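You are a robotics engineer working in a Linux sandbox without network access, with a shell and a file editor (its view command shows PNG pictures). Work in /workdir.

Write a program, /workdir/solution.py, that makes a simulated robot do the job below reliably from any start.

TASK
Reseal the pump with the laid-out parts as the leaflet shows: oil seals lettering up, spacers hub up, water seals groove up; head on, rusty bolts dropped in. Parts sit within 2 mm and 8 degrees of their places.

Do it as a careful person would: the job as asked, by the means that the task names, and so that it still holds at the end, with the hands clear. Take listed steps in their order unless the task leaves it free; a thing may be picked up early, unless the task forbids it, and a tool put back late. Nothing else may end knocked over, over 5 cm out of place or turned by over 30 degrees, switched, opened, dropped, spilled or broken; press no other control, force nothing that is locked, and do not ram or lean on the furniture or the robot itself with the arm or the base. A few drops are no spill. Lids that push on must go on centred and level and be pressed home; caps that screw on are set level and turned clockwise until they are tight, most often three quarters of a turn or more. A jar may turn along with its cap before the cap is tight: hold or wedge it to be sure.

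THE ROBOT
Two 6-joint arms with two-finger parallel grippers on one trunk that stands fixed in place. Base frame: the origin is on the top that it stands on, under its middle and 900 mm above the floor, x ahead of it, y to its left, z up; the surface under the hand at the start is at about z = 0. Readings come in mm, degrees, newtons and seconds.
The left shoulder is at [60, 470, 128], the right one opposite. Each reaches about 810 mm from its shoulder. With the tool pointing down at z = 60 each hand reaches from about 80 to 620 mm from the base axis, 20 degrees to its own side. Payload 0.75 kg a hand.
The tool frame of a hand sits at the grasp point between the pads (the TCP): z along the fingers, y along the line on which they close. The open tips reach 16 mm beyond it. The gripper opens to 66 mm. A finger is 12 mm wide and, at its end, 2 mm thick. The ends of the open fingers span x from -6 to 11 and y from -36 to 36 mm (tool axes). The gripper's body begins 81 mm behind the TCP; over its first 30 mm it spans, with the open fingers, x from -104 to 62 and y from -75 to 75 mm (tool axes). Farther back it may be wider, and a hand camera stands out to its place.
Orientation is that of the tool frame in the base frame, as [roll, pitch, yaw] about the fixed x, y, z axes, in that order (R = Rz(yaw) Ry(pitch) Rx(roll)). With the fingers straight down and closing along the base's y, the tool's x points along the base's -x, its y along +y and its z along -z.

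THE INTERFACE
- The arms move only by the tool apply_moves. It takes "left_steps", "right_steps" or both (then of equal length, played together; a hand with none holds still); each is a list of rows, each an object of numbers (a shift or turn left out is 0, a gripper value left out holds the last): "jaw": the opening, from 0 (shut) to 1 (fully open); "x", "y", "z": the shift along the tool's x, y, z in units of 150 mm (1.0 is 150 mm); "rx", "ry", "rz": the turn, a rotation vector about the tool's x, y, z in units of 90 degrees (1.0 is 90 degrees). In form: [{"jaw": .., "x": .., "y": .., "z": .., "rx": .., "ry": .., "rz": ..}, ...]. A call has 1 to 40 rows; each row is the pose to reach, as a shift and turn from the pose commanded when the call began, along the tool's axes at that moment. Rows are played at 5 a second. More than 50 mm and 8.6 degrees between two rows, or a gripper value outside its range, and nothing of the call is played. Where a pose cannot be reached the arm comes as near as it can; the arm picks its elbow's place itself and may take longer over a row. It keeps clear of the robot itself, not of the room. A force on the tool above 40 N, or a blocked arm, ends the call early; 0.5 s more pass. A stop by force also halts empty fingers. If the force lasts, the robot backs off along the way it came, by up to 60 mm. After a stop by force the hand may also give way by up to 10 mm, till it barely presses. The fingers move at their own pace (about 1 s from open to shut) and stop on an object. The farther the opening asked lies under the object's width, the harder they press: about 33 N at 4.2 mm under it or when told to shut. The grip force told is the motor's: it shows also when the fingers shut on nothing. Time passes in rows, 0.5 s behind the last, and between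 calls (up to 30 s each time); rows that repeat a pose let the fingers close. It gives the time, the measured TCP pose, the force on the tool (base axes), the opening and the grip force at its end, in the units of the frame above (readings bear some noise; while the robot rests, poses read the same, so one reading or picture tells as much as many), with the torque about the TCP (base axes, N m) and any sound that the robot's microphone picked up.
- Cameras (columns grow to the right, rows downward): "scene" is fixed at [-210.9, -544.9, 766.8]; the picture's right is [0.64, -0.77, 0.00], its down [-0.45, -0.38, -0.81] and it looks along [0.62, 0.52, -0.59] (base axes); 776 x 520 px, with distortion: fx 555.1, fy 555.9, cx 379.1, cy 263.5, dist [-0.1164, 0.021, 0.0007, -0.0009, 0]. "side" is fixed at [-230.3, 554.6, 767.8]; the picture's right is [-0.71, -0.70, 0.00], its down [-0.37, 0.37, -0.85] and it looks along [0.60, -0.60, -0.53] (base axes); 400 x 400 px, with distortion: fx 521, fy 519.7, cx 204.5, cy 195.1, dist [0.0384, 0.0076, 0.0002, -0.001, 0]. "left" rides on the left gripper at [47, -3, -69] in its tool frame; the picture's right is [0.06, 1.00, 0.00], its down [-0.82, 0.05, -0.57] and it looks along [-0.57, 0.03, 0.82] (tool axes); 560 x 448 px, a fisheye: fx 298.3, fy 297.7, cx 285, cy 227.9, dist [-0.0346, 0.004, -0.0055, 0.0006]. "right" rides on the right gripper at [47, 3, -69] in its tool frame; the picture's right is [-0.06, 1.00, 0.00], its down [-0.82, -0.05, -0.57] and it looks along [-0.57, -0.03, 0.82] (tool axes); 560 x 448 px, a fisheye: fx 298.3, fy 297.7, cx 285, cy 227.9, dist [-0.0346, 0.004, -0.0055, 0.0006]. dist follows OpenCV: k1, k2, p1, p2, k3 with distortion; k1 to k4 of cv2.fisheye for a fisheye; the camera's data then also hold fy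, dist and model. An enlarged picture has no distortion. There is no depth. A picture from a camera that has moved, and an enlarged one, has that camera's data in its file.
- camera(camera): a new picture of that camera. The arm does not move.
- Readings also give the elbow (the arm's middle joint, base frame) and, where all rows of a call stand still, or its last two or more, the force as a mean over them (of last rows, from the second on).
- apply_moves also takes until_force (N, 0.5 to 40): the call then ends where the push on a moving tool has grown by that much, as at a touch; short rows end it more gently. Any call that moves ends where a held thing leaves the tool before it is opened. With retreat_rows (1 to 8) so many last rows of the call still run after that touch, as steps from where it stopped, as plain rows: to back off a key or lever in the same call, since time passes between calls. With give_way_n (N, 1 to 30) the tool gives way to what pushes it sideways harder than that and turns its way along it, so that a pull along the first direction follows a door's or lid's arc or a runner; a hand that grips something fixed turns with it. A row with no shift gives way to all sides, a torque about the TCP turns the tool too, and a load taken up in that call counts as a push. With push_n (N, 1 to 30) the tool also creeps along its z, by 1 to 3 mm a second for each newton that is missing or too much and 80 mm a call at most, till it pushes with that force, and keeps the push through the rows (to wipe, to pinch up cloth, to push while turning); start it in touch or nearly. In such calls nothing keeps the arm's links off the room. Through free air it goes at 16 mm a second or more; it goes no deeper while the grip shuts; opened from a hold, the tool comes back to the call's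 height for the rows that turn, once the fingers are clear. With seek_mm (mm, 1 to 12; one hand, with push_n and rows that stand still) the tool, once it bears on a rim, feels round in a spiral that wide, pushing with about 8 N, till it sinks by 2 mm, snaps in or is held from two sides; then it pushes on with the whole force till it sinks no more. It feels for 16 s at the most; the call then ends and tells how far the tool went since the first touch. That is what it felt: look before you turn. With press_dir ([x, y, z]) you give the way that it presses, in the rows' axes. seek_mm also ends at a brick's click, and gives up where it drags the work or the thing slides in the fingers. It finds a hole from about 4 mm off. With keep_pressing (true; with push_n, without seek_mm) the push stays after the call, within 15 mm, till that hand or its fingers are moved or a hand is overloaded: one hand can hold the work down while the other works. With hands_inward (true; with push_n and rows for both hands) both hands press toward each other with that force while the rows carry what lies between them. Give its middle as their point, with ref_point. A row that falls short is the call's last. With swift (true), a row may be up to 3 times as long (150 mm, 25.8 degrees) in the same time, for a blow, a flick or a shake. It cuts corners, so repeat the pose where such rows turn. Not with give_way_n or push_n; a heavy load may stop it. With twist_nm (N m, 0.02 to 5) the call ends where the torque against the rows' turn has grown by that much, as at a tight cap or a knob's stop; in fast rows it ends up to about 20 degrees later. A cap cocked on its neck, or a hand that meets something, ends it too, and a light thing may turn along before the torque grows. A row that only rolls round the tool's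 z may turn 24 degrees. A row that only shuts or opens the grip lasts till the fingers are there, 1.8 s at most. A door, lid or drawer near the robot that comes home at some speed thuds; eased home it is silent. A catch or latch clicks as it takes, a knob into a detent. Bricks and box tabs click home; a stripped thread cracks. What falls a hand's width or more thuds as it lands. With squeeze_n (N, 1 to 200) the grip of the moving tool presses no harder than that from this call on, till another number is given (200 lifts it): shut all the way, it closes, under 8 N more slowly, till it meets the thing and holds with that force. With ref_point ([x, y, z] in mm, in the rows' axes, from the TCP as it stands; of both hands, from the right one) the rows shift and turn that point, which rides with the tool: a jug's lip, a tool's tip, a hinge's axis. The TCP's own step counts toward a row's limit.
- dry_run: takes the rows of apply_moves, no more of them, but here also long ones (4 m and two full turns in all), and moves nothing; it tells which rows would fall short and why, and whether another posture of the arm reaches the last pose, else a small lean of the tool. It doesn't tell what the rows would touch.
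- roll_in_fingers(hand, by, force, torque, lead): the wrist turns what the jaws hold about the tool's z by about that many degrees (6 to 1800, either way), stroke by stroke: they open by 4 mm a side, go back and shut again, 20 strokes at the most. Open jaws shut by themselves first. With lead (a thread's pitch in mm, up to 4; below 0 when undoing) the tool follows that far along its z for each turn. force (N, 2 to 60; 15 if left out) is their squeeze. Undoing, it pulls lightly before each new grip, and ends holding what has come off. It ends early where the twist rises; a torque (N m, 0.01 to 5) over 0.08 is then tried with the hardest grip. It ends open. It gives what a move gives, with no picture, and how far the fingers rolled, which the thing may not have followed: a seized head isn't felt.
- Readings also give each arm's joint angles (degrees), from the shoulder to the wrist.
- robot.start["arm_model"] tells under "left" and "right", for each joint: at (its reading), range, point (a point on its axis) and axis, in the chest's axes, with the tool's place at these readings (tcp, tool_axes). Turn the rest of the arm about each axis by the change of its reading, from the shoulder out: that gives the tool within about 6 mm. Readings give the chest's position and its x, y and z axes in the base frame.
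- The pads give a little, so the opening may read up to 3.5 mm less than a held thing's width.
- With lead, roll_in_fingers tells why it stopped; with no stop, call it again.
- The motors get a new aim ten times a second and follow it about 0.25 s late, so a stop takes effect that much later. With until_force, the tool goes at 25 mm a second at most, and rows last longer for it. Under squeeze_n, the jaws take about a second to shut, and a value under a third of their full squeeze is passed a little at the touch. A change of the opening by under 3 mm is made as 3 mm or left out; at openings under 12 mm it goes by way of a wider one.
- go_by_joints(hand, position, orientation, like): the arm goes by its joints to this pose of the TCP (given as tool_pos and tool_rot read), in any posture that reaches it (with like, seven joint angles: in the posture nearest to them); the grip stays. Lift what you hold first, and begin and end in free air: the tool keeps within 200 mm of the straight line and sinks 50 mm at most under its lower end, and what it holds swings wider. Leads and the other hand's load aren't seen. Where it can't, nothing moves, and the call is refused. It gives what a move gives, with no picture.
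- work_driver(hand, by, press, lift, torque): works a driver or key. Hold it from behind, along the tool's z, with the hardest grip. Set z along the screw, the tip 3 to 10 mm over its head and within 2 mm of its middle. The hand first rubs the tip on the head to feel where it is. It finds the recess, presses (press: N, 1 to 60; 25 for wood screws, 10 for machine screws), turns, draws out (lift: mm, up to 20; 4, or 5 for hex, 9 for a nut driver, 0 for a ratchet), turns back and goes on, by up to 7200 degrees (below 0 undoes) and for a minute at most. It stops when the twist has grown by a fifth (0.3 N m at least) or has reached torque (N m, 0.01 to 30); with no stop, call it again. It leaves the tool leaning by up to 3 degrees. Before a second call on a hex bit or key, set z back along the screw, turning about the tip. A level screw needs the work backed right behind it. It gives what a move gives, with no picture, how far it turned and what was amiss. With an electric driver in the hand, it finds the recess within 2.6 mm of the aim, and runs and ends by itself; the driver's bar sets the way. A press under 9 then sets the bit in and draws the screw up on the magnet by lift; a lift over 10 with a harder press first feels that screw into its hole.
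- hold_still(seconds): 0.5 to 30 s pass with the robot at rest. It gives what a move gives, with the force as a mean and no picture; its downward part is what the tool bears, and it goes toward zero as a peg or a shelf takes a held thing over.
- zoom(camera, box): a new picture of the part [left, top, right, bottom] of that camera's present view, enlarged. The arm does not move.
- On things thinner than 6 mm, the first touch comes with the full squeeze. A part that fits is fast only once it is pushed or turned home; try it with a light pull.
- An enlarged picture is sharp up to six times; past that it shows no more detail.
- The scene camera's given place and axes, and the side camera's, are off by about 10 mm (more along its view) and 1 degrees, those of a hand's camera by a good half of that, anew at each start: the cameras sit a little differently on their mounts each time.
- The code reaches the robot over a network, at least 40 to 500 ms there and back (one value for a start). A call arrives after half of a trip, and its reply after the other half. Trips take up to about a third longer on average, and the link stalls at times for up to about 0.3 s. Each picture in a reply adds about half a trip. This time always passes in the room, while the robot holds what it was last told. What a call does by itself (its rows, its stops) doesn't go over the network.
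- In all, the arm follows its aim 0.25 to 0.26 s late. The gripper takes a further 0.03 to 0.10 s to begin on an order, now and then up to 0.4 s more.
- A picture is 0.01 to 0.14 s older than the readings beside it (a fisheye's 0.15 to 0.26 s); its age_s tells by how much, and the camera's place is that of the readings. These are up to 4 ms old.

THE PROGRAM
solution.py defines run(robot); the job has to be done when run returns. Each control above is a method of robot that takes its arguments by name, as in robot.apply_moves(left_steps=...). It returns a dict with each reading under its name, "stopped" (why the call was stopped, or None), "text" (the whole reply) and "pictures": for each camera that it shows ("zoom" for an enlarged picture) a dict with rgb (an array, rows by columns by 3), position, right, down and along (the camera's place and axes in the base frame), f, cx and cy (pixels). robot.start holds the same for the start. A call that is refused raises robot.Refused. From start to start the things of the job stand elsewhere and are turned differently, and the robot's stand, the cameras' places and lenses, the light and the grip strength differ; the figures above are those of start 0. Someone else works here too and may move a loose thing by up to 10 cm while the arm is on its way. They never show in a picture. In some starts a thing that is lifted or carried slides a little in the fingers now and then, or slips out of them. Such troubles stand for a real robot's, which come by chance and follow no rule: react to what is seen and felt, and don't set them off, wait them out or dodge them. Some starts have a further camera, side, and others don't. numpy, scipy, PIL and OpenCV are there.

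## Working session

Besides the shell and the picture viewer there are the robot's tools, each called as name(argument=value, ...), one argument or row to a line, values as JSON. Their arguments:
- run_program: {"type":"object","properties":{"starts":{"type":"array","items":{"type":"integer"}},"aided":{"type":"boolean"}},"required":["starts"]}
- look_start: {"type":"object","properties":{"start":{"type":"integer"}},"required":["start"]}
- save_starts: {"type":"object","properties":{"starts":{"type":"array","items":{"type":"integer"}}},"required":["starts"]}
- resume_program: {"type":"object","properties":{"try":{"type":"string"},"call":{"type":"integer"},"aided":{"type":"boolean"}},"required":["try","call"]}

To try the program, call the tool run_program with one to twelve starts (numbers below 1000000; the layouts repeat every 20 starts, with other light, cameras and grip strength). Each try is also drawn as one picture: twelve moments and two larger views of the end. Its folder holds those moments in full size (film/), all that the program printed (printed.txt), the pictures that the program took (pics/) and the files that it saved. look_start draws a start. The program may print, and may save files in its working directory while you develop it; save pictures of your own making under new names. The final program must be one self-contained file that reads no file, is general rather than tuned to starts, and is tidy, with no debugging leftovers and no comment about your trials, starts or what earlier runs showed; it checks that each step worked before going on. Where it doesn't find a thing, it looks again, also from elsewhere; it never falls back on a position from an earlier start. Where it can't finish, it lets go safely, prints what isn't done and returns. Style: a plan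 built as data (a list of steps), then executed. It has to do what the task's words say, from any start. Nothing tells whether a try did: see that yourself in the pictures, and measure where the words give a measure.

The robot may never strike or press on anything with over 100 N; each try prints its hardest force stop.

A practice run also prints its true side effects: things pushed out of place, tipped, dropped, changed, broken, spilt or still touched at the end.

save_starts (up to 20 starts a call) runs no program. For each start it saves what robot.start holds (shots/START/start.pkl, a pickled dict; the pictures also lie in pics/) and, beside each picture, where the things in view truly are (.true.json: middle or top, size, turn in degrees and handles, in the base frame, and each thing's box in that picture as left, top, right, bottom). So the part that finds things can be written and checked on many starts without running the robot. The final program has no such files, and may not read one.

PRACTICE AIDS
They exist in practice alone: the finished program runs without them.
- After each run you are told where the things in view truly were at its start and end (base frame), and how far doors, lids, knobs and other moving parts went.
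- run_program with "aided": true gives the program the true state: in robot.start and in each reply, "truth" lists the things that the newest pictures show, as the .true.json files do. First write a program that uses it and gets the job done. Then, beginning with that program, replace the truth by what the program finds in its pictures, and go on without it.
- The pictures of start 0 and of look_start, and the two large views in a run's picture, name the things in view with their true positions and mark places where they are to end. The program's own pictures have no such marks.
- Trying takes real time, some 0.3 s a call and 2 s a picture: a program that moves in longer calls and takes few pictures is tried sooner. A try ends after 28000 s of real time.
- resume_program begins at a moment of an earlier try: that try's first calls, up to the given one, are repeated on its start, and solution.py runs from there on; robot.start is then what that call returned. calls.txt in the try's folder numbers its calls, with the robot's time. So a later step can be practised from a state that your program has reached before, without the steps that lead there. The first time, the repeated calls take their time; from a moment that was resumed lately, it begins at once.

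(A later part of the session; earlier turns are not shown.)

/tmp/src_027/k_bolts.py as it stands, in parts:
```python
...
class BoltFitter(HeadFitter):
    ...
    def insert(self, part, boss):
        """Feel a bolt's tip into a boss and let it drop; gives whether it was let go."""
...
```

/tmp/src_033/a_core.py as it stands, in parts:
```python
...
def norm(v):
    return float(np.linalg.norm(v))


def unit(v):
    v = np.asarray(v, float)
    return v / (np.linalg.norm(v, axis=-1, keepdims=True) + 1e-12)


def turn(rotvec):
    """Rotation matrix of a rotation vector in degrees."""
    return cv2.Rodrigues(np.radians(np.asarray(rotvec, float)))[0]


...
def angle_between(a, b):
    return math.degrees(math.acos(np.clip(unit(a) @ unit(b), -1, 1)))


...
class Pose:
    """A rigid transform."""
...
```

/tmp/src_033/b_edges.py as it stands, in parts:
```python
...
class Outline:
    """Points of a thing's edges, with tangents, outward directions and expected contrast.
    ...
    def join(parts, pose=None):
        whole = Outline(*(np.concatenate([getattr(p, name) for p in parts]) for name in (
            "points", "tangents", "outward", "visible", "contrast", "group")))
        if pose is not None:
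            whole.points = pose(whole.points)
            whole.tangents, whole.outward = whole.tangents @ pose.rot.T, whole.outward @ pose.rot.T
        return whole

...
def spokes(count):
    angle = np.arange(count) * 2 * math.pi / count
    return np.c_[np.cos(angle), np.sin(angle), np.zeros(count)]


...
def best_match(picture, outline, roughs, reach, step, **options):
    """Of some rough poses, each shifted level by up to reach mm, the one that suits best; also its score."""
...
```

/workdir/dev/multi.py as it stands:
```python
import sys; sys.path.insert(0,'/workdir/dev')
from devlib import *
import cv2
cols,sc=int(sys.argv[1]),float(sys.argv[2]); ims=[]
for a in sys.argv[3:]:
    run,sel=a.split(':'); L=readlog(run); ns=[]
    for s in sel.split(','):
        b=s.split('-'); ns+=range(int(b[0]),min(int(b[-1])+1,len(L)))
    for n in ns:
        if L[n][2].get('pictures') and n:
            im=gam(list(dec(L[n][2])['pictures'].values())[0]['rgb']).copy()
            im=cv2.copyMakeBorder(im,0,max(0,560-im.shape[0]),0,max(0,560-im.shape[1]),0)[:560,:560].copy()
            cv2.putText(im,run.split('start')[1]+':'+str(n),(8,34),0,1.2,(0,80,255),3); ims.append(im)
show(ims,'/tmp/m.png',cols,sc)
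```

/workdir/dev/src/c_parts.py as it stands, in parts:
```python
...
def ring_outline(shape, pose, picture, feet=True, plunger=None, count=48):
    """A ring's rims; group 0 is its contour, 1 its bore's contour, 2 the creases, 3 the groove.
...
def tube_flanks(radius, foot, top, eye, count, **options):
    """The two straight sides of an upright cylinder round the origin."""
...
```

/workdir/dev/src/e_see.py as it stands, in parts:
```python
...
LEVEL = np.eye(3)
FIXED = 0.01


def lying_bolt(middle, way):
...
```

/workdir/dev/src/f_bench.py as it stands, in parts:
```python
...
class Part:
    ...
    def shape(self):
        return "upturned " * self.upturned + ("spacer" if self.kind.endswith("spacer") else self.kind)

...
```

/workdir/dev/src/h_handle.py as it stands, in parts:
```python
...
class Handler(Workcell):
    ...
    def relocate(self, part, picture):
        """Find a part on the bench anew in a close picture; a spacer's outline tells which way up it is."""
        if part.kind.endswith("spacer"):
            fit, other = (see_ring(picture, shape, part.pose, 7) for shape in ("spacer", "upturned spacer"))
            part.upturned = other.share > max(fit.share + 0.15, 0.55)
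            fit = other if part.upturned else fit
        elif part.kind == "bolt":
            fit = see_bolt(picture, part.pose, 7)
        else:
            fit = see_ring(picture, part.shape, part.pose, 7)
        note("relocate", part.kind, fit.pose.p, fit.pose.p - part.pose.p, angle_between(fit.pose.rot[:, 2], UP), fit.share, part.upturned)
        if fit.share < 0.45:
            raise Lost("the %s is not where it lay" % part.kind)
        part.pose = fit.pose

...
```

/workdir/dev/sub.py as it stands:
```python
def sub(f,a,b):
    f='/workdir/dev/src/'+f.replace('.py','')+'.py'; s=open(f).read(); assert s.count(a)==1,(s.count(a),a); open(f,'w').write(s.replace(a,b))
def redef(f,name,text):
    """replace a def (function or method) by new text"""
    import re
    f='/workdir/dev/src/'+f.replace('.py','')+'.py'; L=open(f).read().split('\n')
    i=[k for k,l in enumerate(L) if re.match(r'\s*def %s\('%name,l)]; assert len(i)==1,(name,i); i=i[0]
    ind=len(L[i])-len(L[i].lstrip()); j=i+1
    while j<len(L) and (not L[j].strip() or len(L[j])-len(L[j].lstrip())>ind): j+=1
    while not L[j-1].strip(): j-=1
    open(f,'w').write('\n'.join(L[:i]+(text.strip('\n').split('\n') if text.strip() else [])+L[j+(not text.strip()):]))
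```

```bash
cd /workdir; cat > /tmp/e3.py <<'E'
import sys; sys.path.insert(0,'/workdir/dev')
from sub import *
redef('e_see','see_ring','''
def lying_outline(shape, pose, picture, feet=False):
    """A ring on the bench; seen from low down, a seal's flanks tell its distance and that it is no washer."""
    whole, eye = ring_outline(shape, pose, picture, feet), pose.inv()(picture.camera.p)
    if shape.endswith("spacer") or angle_between(eye, UP) < LOW_VIEW:
        return whole
    wall = np.linspace(*TUBES[shape][0, 0], 6)[2:5]
    flanks = [side for r, z in wall for side in tube_flanks(r + 0.08, z - 0.5, z + 0.5, eye, 4, contrast=1)]
    return Outline.join([whole, Outline.join(flanks, pose)])


def see_ring(picture, shape, rough, reach):
    """A ring that lies on the bench, level or with one side propped on something."""
    def fitted(start, tilt, reaches):
        return Fit([picture], outline, start, (2, 2, 2, tilt, tilt, FIXED), LEVEL, reaches, yellow)

    def match(roughs):
        pose, _ = best_match(picture, partial(outline, feet=True), roughs, reach, 3, yellow=yellow)
        if angle_between(eye - rough.p, UP) > LOW_VIEW:
            pose.p = eye + unit(pose.p - eye) * norm(rough.p - eye)
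        return pose

    outline, yellow, eye = partial(lying_outline, shape), float(shape.endswith("spacer")), picture.camera.p
    start = match([Pose(rough.p, LEVEL)])
    level, tilted = fitted(start, 1, (14, 8, 5, 3)), [fitted(start, 8, (18, 14, 10, 8, 5, 3))]
    if max(level.share, tilted[0].share) < 0.72:
        propped = [Pose(rough.p + 0.15 * tilt * UP, turn(np.cross(UP, low) * tilt))
                   for tilt in (9, 18) for low in spokes(10)]
        tilted.append(fitted(match(propped), 6, (14, 10, 8, 5, 3)))
    return max([level] + tilted, key=lambda fit: fit.share + 0.06 * (fit is level))
''')
sub('e_see','FIXED = 0.01\n','FIXED = 0.01\nLOW_VIEW = 45.0  # degrees from straight above\n')
sub('f_bench','''return "upturned " * self.upturned + ("spacer" if self.kind.endswith("spacer") else self.kind)''','''shape = "spacer" if self.kind.endswith("spacer") else self.kind
        return "upturned " + shape if self.upturned else shape''')
E
python /tmp/e3.py; grep inspect runs/034_start0/out.txt runs/034_start6/out.txt | cut -c1-120; python dev/multi.py 3 0.8 034_start0:103 034_start2:118 034_start6:103 034_start0:50,54 034_start6:49
```

```text
runs/034_start0/out.txt:[50] inspect oil seal [355.  95.   0.] [355.85  95.49  -1.68] 0.25 1.00
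runs/034_start0/out.txt:[52] inspect oil seal [440.  81.   0.] [441.36  82.05  -1.73] 0.31 1.00
runs/034_start0/out.txt:[54] inspect water seal [491.  49.   0.] [491.44  49.5   -1.41] 0.36 0.99
runs/034_start0/out.txt:[57] inspect water seal [344. -91.   0.] [343.15 -90.24   0.99] 10.55 0.94
runs/034_start0/out.txt:[59] inspect water seal [ 266. -183.    0.] [ 266.1  -182.3    -0.63] 0.14 0.92
runs/034_start0/out.txt:[61] inspect oil seal [ 212. -199.    0.] [ 211.91 -198.86   -0.77] 0.04 0.94
runs/034_start6/out.txt:[50] inspect oil seal [378.  77.   0.] [378.71  77.02  -0.7 ] 0.06 1.00
runs/034_start6/out.txt:[52] inspect water seal [461.  57.   0.] [460.44  56.34  -0.29] 0.04 0.92
runs/034_start6/out.txt:[54] inspect oil seal [221.  -3.   0.] [221.05  -4.36   0.85] 9.21 0.82
runs/034_start6/out.txt:[56] inspect water seal [223. -50.   0.] [223.34 -50.56  -0.68] 0.23 0.94
runs/034_start6/out.txt:[60] inspect oil seal [ 293. -172.    0.] [ 293.46 -171.69   -0.72] 0.04 0.98
runs/034_start6/out.txt:[62] inspect water seal [ 232. -296.    0.] [ 232.85 -294.87    0.25] 0.13 0.97
```

```bash
cd /workdir; wc -l dev/src/*; cat dev/src/h_handle.py
```

```text
   678 dev/src/a_core.py
   183 dev/src/b_edges.py
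   160 dev/src/c_parts.py
   123 dev/src/d_map.py
   226 dev/src/e_see.py
   118 dev/src/f_bench.py
   188 dev/src/g_stock.py
   246 dev/src/h_handle.py
   176 dev/src/i_rings.py
   281 dev/src/j_head.py
   150 dev/src/k_bolts.py
    64 dev/src/z_plan.py
  2593 total
# ---------------------------------------------------------------- picking up and putting down

# A spacer is taken by its hub, the fingertips resting on its flange. A water seal is too soft for a
# squeeze: the fingers are set a little under its width.
Grip = namedtuple("Grip", "width opening level top squeeze")
GRIPS = {"oil seal": Grip(20.0, 29, 0.2, 1.0, 12), "water seal": Grip(21.0, 30, 0.2, 1.0, None),
         "spacer": Grip(18.5, 23, 2.9, 4.5, 15), "upturned spacer": Grip(25.9, 35, 0.2, 5.0, 12),
         "bolt": Grip(10.0, 19, 0.0, 0.0, FULL_SQUEEZE)}
FITTING_LEANS = {"ring": range(-10, 6, 5), "bolt": [-35]}
CARRYING_LEANS = range(-45, 11, 5)
TURNING_LEANS = (-45, 37)  # a ring that is taken at the one stands on its edge at the other
ROLL_PRESS, ROLL_WAY = 4.0, 18.0
HELD, WELL_SEEN = 0.3, 0.5  # shares of a held part's outline


def grip_of(part):
    return GRIPS.get(part.shape) or GRIPS[part.kind]


def grasp_pose(part, yaw, lean, roll=0.0):
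    """The tool's pose for taking a part, with the lower corner of the fingertips at their level."""
    rot, sine = turn(roll * rot_z(yaw)[:, 0]) @ attitude(yaw, lean), math.sin(math.radians(lean))
    if part.kind == "bolt":
        return pose_at(part.pose.p + 0.1 * abs(roll) * UP, TIP + (-3 * sine, 0, -5.4 + 3.3 * abs(sine)), rot)
    shift = 4.8 * np.clip(-sine / 0.57, -1, 1)
    level = grip_of(part).level + (6 - abs(shift)) * abs(sine)
    axis = part.pose.rot[:, 2] if angle_between(part.pose.rot[:, 2], UP) > 7 else UP
    return pose_at(part.pose.p + level * axis, TIP + shift * EX, swing(UP, axis) @ rot)


def load_points(part):
    """The lowest points of a held part, in the tool's frame."""
    return part.hold(np.outer((0, -BOLT_LENGTH), UP) if part.kind == "bolt" else 13 * spokes(4))


def suits_fitting(part):
    """Whether a part points the right way in the fingers."""
    x, y, z = -part.hold.rot[:, 2]
    if part.kind == "bolt":
        return x < 0 and 0.4 < z < 0.85 and abs(y) < 0.25
    return abs(x) < 0.3 and abs(y) < 0.1


class Handler(Workcell):
    """Takes rings and bolts from the bench and moves them on it."""

    def best_grasp(self, part, arms, leans):
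        """Cost, arm, yaw, lean and roll of the best way to take a part; None if there is none."""
        clearance = Clearance(self.bench, grip_of(part).width + 9, part)
        yaws, rolls = range(-180, 180, 10), [0]
        if part.kind == "bolt":
            yaws = [heading(-part.pose.rot[:, 2])]
            if leans is CARRYING_LEANS:
                yaws, rolls, leans = yaws + [yaws[0] + 180], range(-18, 19, 6), range(-45, 31, 5)
        options = []
        for arm, yaw, lean, roll in product(arms, yaws, leans, rolls):
            pose = grasp_pose(part, yaw, lean, roll)
            cost = arm.strain(arm.joints(pose)) + 0.12 * abs(lean) + 0.7 * abs(roll)
            options.append((cost, pose, arm, yaw, lean, roll))
        best = cheapest(options, lambda option: clearance.cost(option[1]))
        return best and (best[0],) + best[2:]

    def relocate(self, part, picture):
        """Find a part on the bench anew in a close picture; a spacer's outline tells which way up it is."""
        if part.kind.endswith("spacer"):
            fit, other = (see_ring(picture, shape, part.pose, 7) for shape in ("spacer", "upturned spacer"))
            part.upturned = other.share > max(fit.share + 0.15, 0.55)
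            fit = other if part.upturned else fit
        elif part.kind == "bolt":
            fit = see_bolt(picture, part.pose, 7)
        else:
            fit = see_ring(picture, part.shape, part.pose, 7)
        note("relocate", part.kind, fit.pose.p, fit.pose.p - part.pose.p, angle_between(fit.pose.rot[:, 2], UP), fit.share, part.upturned)
        if fit.share < 0.45:
            raise Lost("the %s is not where it lay" % part.kind)
        part.pose = fit.pose

    def hover(self, part, arm, *angles):
        """Look at a part from just behind the pose in which it is taken."""
        goal = grasp_pose(part, *angles)
        back = goal.rot @ unit(arm.mount.p - TIP)
        self.go(arm, goal.shifted(min(22 / back[2], 36) * back), grip_of(part).width + 16)
        self.relocate(part, arm.zoom(part.middle, 30 if part.kind == "bolt" else 22))

    def straddle(self, part, arm, goal):
        """Lower the open fingers round a part. They come down on an arc, so they aim at the part's top."""
        opening, top = grip_of(part).opening, grip_of(part).top
        aim, level = goal.shifted(top * UP), goal(TIP)[2]
        arm.follow([(arm.above(aim, 11 - top / 2), 12, True)], opening)
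        arm.align(TIP, aim(TIP), 0.8)
        arm.lower(TIP, level - 0.8 * (part.kind == "bolt"), urges=1)
        if part.shape == "spacer" and arm.true_pose()(TIP)[2] > level + 3.2:
            note("on the hub", arm.true_pose()(TIP) - goal(TIP))
            arm.lower(TIP, level + 9)  # a finger stands on the hub: open wider and push the hub to the middle
            arm.grip(opening + 7)
            arm.lower(TIP, level + 2.6)
            arm.grip(opening - 1.5)
            arm.lower(TIP, level, urges=1)

    def pick(self, part, arm, yaw, lean, roll):
        """Take a part from the bench; gives how well it is seen in the fingers."""
        if part.kind == "bolt":
            yaw += wrap(2 * (heading(part.pose.rot[:, 2]) - yaw)) / 2
        goal = grasp_pose(part, yaw, lean, roll)
        self.straddle(part, arm, goal)
        note("down", arm.true_pose()(TIP) - goal(TIP), arm.hand, yaw, lean, roll)
        if part.kind == "bolt":  # the fingertips on the bench tell its depth in the picture
            sight, higher = arm.true_pose()(arm.mount.p) - part.pose.p, arm.true_pose()(TIP)[2] - goal(TIP)[2]
            part.pose = part.pose.shifted(sight / sight[2] * np.clip(0.8 * higher - 0.2, -1, 2.5))
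        return self.take(part, arm)

    def close_on(self, part, arm):
        width, opening, _, _, squeeze = grip_of(part)
        if squeeze:
            return arm.grip(0, squeeze)
        for under in (1.3, 1.8, 2.4):
            arm.grip(width - under)
            if arm.jaw < width - 0.5:
                return
            arm.grip(opening)

    def take(self, part, arm):
        """Close the fingers on a part that is between them and lift it; gives how surely it is held.

        The opening tells that a bolt is held by its head; a ring is looked at.
        """
        self.close_on(part, arm)
        taken_at = arm.true_pose()
        part.hold = taken_at.inv() @ part.pose
        part.hold.p[1] = TIP[1]
        part.first_hold = part.hold
        arm.move(taken_at.shifted(5 * UP), taken_at.shifted(20 * UP), pace=5)
        share = float(self.is_gripped(part, arm))
        if share and part.kind != "bolt":
            share = self.measure_hold(part, arm, arm.zoom(arm.true_pose()(load_points(part)), 9))
        if share < HELD:
            note("not held", part.kind, arm.jaw)
            if arm.jaw > 0.5:
                arm.move(taken_at.shifted(4 * UP), pace=5)
            self.release(part, arm)
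        return share

    def is_gripped(self, part, arm):
        return arm.jaw > 0.72 * grip_of(part).width

    def check_held(self, part, arm):
        if not self.is_gripped(part, arm):
            part.hold = None
            raise Lost("the %s has slipped out of the fingers" % part.kind)

    def measure_hold(self, part, arm, picture, plunger=None):
        """Measure how a part sits in the fingers; gives how well it is seen."""
        if part.kind == "bolt":
            fit = see_held_bolt(picture, part.hold)
        else:
            fit = see_held_ring(picture, part.shape, part.hold, plunger)
        hold, share = picture.tool.inv() @ fit.pose, fit.share * self.is_gripped(part, arm)
        note("hold", part.kind, hold.p, hold.p - part.hold.p, angle_between(hold.rot[:, 2], part.hold.rot[:, 2]), fit.share, "jaw", arm.jaw)
        if share >= HELD:
            part.hold = hold
        return share

    def release(self, part, arm, rise=20.0):
        width, opening, _, _, _ = grip_of(part)
        arm.grip(max(arm.jaw, width) + min(7, opening - width))
        part.hold = None
        arm.rise(rise, 6)

    def free_spot(self, part, arm):
        """The pose on the bench to which an arm can bring the part it holds and where the left hand takes it well."""
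        room, clearance = self.bench.room(), Clearance(self.bench, grip_of(part).width + 9)
        bolt, here, unhold = part.kind == "bolt", arm.true_pose().p, part.hold.inv()

        def ease(option):
            laid = option[1]
            way = heading(-laid.pose.rot[:, 2]) if bolt else heading(laid.pose.p - self.left.kin.shoulder)
            pose, again = laid.pose @ unhold, grasp_pose(laid, way, -35 * bolt)
            cost = 0.5 * (arm.strain(arm.joints(pose)) + self.left.strain(self.left.joints(again)))
            return cost if cost == math.inf else cost + clearance.cost(pose) + clearance.cost(again)

        options = []
        for x, y in product(range(130, 500, 12), range(-60, 440, 12)):
            spot = vec(x, y, self.level)
            for way in range(0, 360, 30) if self.bench.under(room, spot) > 20 else ():
                laid = Part(part.kind, resting(part.kind, spot, way))
                gap = self.bench.under(room, laid.pose(np.outer((0, -17, -34) if bolt else (0,), UP))).min()
                if gap > 20:
                    options.append((max(0, 38 - gap) + 0.03 * radial(spot - here), laid))
        best = cheapest(options, ease)
        return (best[1] if best else part).pose

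    def put_down(self, part, arm):
        if part.kind == "bolt":  # if it has swivelled, the bench turns it back
            part.hold = part.first_hold
        laid = self.free_spot(part, arm)
        goal = laid @ part.hold.inv()
        self.go(arm, goal.shifted(12 * UP), load=load_points(part))
        arm.lower(TIP, goal(TIP)[2] - 1.5)
        part.pose = Pose(np.r_[arm.true_pose()(part.hold.p)[:2], laid.p[2]], laid.rot)
        note("put down", part.pose.p, (goal(TIP) - arm.true_pose()(TIP)))
        self.release(part, arm)

    def turn_over(self, part, arm):
        """Stand a held ring on its edge and draw it over the bench: it swivels in the fingers and tips over."""
        radius, z = TUBES[part.shape][0, 0].mean(0)
        middle = part.hold(z * UP)
        part.hold = pose_at(radius * UP, middle, attitude(0, TURNING_LEANS[1])).inv()
        laid = self.free_spot(part, arm)
        standing, way = laid @ part.hold.inv(), ROLL_WAY * laid.rot[:, 0]
        self.go(arm, standing.shifted(12 * UP - way), load=load_points(part))
        self.check_held(part, arm)
        arm.lower(middle, laid.p[2] + radius - 6, 2, rest=2)
        lower = arm.true_pose()(middle)[2] - ROLL_PRESS - standing(middle)[2]
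        note("on edge", laid.p, heading(way), heading(laid.p - arm.kin.shoulder), arm.true_pose()(middle) - standing(middle) + way, arm.jaw, arm.q, arm.reading[arm.hand + "_ft_force"])
        peek(arm, middle)
        arm.move(standing.shifted(lower * UP - way), standing.shifted(lower * UP + way), pace=2, rest=2)
        note("rolled", (arm.true_pose()(middle) - standing(middle)) @ laid.rot, arm.jaw, arm.reading[arm.hand + "_ft_force"])
        peek(arm, middle)
        part.pose = Pose(np.r_[arm.true_pose()(middle)[:2], laid.p[2]], LEVEL)
        part.upturned = not part.upturned
        self.release(part, arm)

    def choose_grasp(self, part, moves):
        """The arm and its angles for fitting a part, or else for moving it to a better spot."""
        direct = self.best_grasp(part, [self.left], FITTING_LEANS["bolt" if part.kind == "bolt" else "ring"])
        if direct and direct[0] < 15 + 4 * (part.kind == "bolt") + 10 * moves:
            return direct[1:]
        carry = self.best_grasp(part, self.arms, CARRYING_LEANS)
        if carry is None:
            raise Failed("no hand can take the %s" % part.kind)
        return (direct if direct and direct[0] < carry[0] + 15 else carry)[1:]

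    def fetch(self, part):
        """Get a part into the left hand, held as it has to be for fitting."""
        for moves in range(6):
            grasp, axis = self.choose_grasp(part, moves), part.pose.rot[:, 2]
            self.hover(part, *grasp)
            if axis @ part.pose.rot[:, 2] < 0:  # a bolt lies the other way round
                grasp = self.choose_grasp(part, moves)
                self.hover(part, *grasp)
            arm, share = grasp[0], self.pick(part, *grasp)
            if share > WELL_SEEN and arm is self.left and suits_fitting(part):
                return
            if share >= HELD:
                self.put_down(part, arm)
        raise Lost("the %s could not be gripped well" % part.kind)
```

```bash
cd /workdir; cat dev/src/z_plan.py; cat dev/exp13.py; cat dev/exp11.py; cat dev/devlib.py
```

```text
# ---------------------------------------------------------------- the plan

class Mechanic(BoltFitter):
    """Carries out the steps of the plan."""

    def empty_hands(self):
        for part in self.parts:
            if part.hold is not None and part.kind == "head":
                self.set_head_back(part, self.active)
            elif part.hold is not None:
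                self.put_down(part, self.active)

    def choose(self, kind):
        parts = [part for part in self.parts if part.kind == kind and not part.fitted]
        if not parts:
            raise Lost("no %s was found" % kind)
        return min(parts, key=lambda part: radial(part.middle - self.left.kin.shoulder))

    def perform(self, step):
        """Do one step; where something is not found, look round again and start the step anew."""
        trouble = None
        for _ in range(4):
            try:
                if trouble or self.pump is None:
                    self.empty_hands()
                    self.take_stock()
                if step.kind is None:
                    return step.action(self)
                part = self.choose(step.kind)
                step.action(self, part, step.place)
                part.fitted = True
                return
            except Lost as lost:
                note("LOST", lost)
                trouble = lost
        raise trouble

    def stand_clear(self):
        self.empty_hands()
        for arm in self.arms:
            park(arm)


Step = namedtuple("Step", "name action kind place", defaults=(None, None))
PLAN = ([Step("oil seal on plunger %d" % (k + 1), Mechanic.thread_ring, "oil seal", k) for k in range(3)]
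        + [Step("%s on plunger %d" % (kind, k + 1), Mechanic.thread_ring, kind, k) for k, kind in enumerate(SPACERS)]
        + [Step("water seal on plunger %d" % (k + 1), Mechanic.lay_ring, "water seal", k) for k in range(3)]
        + [Step("head on the pump", Mechanic.fit_head, "head")]
        + [Step("bolt in boss %d" % (k + 1), Mechanic.drop_bolt, "bolt", k) for k in range(5)]
        + [Step("all bolts down", Mechanic.settle_bolts)])


def run(robot):
    mechanic, steps = Mechanic(robot), list(PLAN)
    try:
        while steps:
            mechanic.perform(steps[0])
            steps.pop(0)
    except Exception as trouble:
        print("Stopped: %s. Not done: %s." % (trouble, ", ".join(step.name for step in steps)))
    try:
        mechanic.stand_clear()
    except (Failed, robot.Refused) as trouble:
        print("The hands could not stand clear: %s." % trouble)
import sys; sys.path.insert(0,'/workdir/dev')
from devlib import *
import traceback
S=load()
from sol import *
note=lambda *a: S.note(*a)
def peek(arm,middle): arm.zoom(arm.true_pose()(middle),24)
S.peek=peek
def look(w,part):
    p=w.view(part.middle,125).zoom(part.middle,26)
    base=part.shape.replace('upturned ','')
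    fits=[see_ring(p,s,part.pose,14) for s in (base,'upturned '+base)]
    fit=max(fits,key=lambda f:f.share)
    note('LOOK',part.kind,part.upturned,fit.pose.p-part.pose.p,[f.share for f in fits],'tilt',angle_between(fit.pose.rot[:,2],UP),'groove',groove_depth(p,fit.pose),'letters',lettering(p,fit.pose))
    if base=='spacer': part.upturned=fits[1].share>fits[0].share
    part.pose=fit.pose
    return fit.share
def flip(w,part):
    for _ in range(3):
        g=w.best_grasp(part,w.arms,TURNING_LEANS[:1]); turning=bool(g)
        g=g or w.best_grasp(part,w.arms,CARRYING_LEANS)
        note('GRASP',part.kind,part.upturned,g[0],g[1].hand,g[2:])
        w.hover(part,*g[1:])
        keep=S.GRIPS['spacer']
        if turning and part.shape=='spacer': S.GRIPS['spacer']=Grip(25.9,35,0.2,1,12)
        try:
            share=w.pick(part,*g[1:])
            if share>=HELD and turning: w.turn_over(part,g[1]); return look(w,part)
            if share>=HELD: w.put_down(part,g[1])
        finally: S.GRIPS['spacer']=keep
def run(robot):
    t0=time.time(); r=begin(S,robot); r.deadline=t0+17*60; w=S.Mechanic(r); k=which()
    S.ROLL_PRESS=(3,5)[k%2]
    if k%3==2:
        S.GRIPS['oil seal']=S.GRIPS['oil seal']._replace(squeeze=8); S.GRIPS['upturned spacer']=S.GRIPS['upturned spacer']._replace(squeeze=8)
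    try:
        w.take_stock(); savecal(w.arms,'cal.pkl')
        for rnd in range(2):
            for kind in ('oil seal','clean spacer','water seal'):
                ps=[p for p in w.parts if p.kind==kind and not p.fitted]
                part=min(ps,key=lambda p:(w.best_grasp(p,w.arms,TURNING_LEANS[:1]) or (99,))[0])
                try:
                    for _ in range(2): flip(w,part)
                except Failed as e: note('FAILED',repr(e)); w.empty_hands()
                part.fitted=True
    except TimeUp: note('TIME CAP')
    except Exception: note(traceback.format_exc())
    print('calls',r.n)
import sys; sys.path.insert(0,'/workdir/dev')
from devlib import *
import resource, traceback
S=load()
from sol import *
note=lambda *a: S.note(*a)
CAP=58*60
RESUME=None
def run(robot):
    t0=time.time(); r=begin(S,robot); done=[]; steps=PLAN; r.deadline=t0+CAP
    if RESUME:
        w=restore(S,r,*RESUME[:2]); steps=PLAN[RESUME[2]:]
        for k in ('spacer_tops','bosses','bolt_views'): w.__dict__.setdefault(k,{})
    else: w=S.Mechanic(r)
    open('src.py','w').write(source())
    try:
        for n,step in enumerate(steps):
            if time.time()-t0>CAP: note('TIME CAP'); break
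            note('=== STEP',step.name,'t %.0f real %.0f cpu %.0f'%(w.left.reading['time'],time.time()-t0,time.process_time()))
            try: w.perform(step); done.append('.')
            except Exception as e:
                note('FAILED',repr(e)); done.append('X')
                if not isinstance(e,S.Failed): note(traceback.format_exc())
                if w.pump is None or step.kind in ('head',None) or done.count('X')>1: break
                w.active.load=0; w.active.grip(40); w.active.rise(25)
                for p in w.parts: p.hold=None
            if n==0: savecal(w.arms,'cal.pkl')
            if PLAN.index(step) in (8,9,14): checkpoint(w,r,{8:'w',9:'h',14:'b'}[PLAN.index(step)])
        w.stand_clear()
    except TimeUp: note('TIME CAP'); done.append('T')
    except Exception: note(traceback.format_exc())
    print(''.join(done),'calls',r.n,'real %.0f cpu %.0f rss %d'%(time.time()-t0,time.process_time(),resource.getrusage(0).ru_maxrss/1024))
import sys, pickle, time, os, glob, types, builtins, json
import numpy as np
np.set_printoptions(suppress=True,linewidth=200,precision=2)
def source(): return '\n\n'.join(open(f).read().rstrip()+'\n' for f in sorted(glob.glob('/workdir/dev/src/*.py')))
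def load():
    m=types.ModuleType('sol'); src=source(); fn='/tmp/sol_%d.py'%(hash(src)%10**8); open(fn,'w').write(src); exec(compile(src,fn,'exec'),m.__dict__); sys.modules['sol']=m; return m
class TimeUp(BaseException): pass
class Proxy:
    """logs every call to log.pkl (a stream)"""
    def __init__(s,robot):
        s._r=robot; s.start=robot.start; s.Refused=robot.Refused; s._f=open('log.pkl','wb'); s.n=0; s._dump(('start',{},robot.start)); s.out=open('out.txt','w')
    def _dump(s,e):
        import cv2
        n,k,r=e; r=dict(r)
        if r.get('pictures'): r['pictures']={c:dict(p,rgb=cv2.imencode('.png',p['rgb'],[cv2.IMWRITE_PNG_COMPRESSION,1])[1]) for c,p in r['pictures'].items()}
        pickle.dump((n,k,r),s._f); s._f.flush()
    def say(s,*a): builtins.print('[%d]'%s.n,*a,file=s.out,flush=True)
    def __getattr__(s,name):
        def f(**k):
            if time.time()>s.__dict__.get('deadline',1e99): raise TimeUp()
            t=time.time(); r=getattr(s._r,name)(**k); s.n+=1; s._dump((name,k,dict(r,real=time.time()-t)))
            if r.get('stopped'): s.say('STOPPED',r['stopped'])
            return r
        return f
def readlog(run):
    import cv2
    f=open(f'/workdir/runs/{run}/log.pkl','rb'); L=[]
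    while True:
        try: L.append(pickle.load(f))
        except Exception: break
    return L
def dec(r):
    import cv2
    r=dict(r)
    if r.get('pictures'): r['pictures']={c:dict(p,rgb=cv2.imdecode(p['rgb'],1)) for c,p in r['pictures'].items()}
    return r
class Fake:
    def __init__(s,L): s.start=dec(L[0][2]); s.Refused=Exception
def rebuild(S,run,upto=None):
    """arms and pictures of a logged run (pictures carry .n, the call number)"""
    L=readlog(run); rb=Fake(L); arms={h:S.Arm(rb,h) for h in S.HANDS}; P=[]
    for n,(name,k,r) in enumerate(L[:upto]):
        if n==0: continue
        if 'left_tool_pos' in r:
            for a in arms.values(): a.note(r)
        if name in('camera','zoom') and k['camera'] in arms:
            p=S.Picture(list(dec(r)['pictures'].values())[0],arms[k['camera']]); p.n=n; P.append(p)
    return L,arms,P
def truth(i):
    T={}
    for c in ['scene','left','right','side']:
        for th in json.load(open(f'/workdir/shots/{i%20}/pics/000_{c}.true.json'))['things']: T[(th['name'],tuple(th['centre']))]=th
    return list(T.values())
def calibrated(S,run,upto=None):
    """rebuild + calibration from the first 20 survey pictures, cached"""
    L,arms,P=rebuild(S,run,upto); f=f'/workdir/runs/{run}/cal.pkl'
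    if not os.path.exists(f):
        sv=[]
        for h in S.HANDS: sv+=[p for p in P if p.arm is arms[h] and p.dist is not None][:len(S.SURVEY)]
        X=S.calibrate(list(arms.values()),sv); savecal(arms.values(),f,X)
    loadcal(S,arms.values(),f)
    for p in P: p.locate()
    for a in arms.values():
        own=[p for p in P if p.arm is a and p.dist is not None][:len(S.SURVEY)]
        if len(own)==len(S.SURVEY): a.open_view=S.open_view(own)
    return L,arms,P
def savecal(arms,f,X=None):
    pickle.dump(dict({a.hand:(a.offset,a.mount.p,a.mount.rot,a.given_mount.p,a.given_mount.rot,a.given_bias) for a in arms},X=X),open(f,'wb'))
def loadcal(S,arms,f):
    C=pickle.load(open(f,'rb'))
    for a in arms:
        c=C[a.hand]; a.offset=c[0]; a.mount=S.Pose(c[1],c[2]); a.given_mount=S.Pose(c[3],c[4]); a.given_bias=c[5]
    return C.get('X')
def show(ims,out='/tmp/m.png',cols=2,scale=1.0):
    sys.path.insert(0,'/workdir'); from mont import mont
    mont([np.ascontiguousarray(np.clip(i[...,::-1] if i.ndim==3 else i,0,255).astype(np.uint8)) for i in ims],out,cols,scale)
def gam(im,g=0.55): return (255*(np.clip(im,0,255)/255.)**g).astype(np.uint8)
def draw(p,outs,g=0.55,im=None,col=(0,255,0),sc=1):
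    import cv2
    if im is None:
        im=gam(p.rgb,g).copy()
        if sc!=1: im=cv2.resize(im,None,fx=sc,fy=sc,interpolation=cv2.INTER_CUBIC)
    for o in (outs if isinstance(outs,list) else [outs]):
        for u,v in zip(p.project(o.points),o.visible):
            if v and np.abs(u).max()<3000: cv2.circle(im,tuple(np.int32(((u+0.5)*sc-0.5)*8).tolist()),8,col,-1,cv2.LINE_AA,3)
    return im
def commands(S,L,hand):
    """commanded pose after each call, None where unknown"""
    from scipy.spatial.transform import Rotation
    out=[]; c=None
    for name,k,r in L:
        if name=='go_by_joints' and k['hand']==hand: c=S.Pose(k['position'],Rotation.from_euler('xyz',k['orientation'],degrees=True).as_matrix())
        if name=='apply_moves' and hand+'_steps' in k and c is not None:
            w=k[hand+'_steps'][-1]; c=c@S.Pose(150*np.array([w[a] for a in 'xyz']),S.turn(90*np.array([w['r'+a] for a in 'xyz'])))
            if r['stopped'] or 'out of reach' in r['text']: c=None
        out.append(c)
    return out
def fmt(a):
    if isinstance(a,(float,np.floating)): return '%.2f'%a
    if isinstance(a,(list,tuple)): return '['+' '.join(map(fmt,a))+']'
    return str(a)
def begin(S,robot):
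    r=Proxy(robot); S.note=lambda *a: r.say(*map(fmt,a)); return r
def checkpoint(w,r,tag):
    for a in w.arms: a.robot=None
    pickle.dump(w,open('ck_%s.pkl'%tag,'wb'))
    for a in w.arms: a.robot=r
    r.say('CHECKPOINT',tag)
def restore(S,r,run,tag):
    w=pickle.load(open(f'/workdir/runs/{run}/ck_{tag}.pkl','rb'))
    for a in w.arms: a.robot=r
    savecal(w.arms,'cal.pkl')
    return w
def which():
    import re
    return int(re.search(r'start(\d+)',os.getcwd())[1])
```

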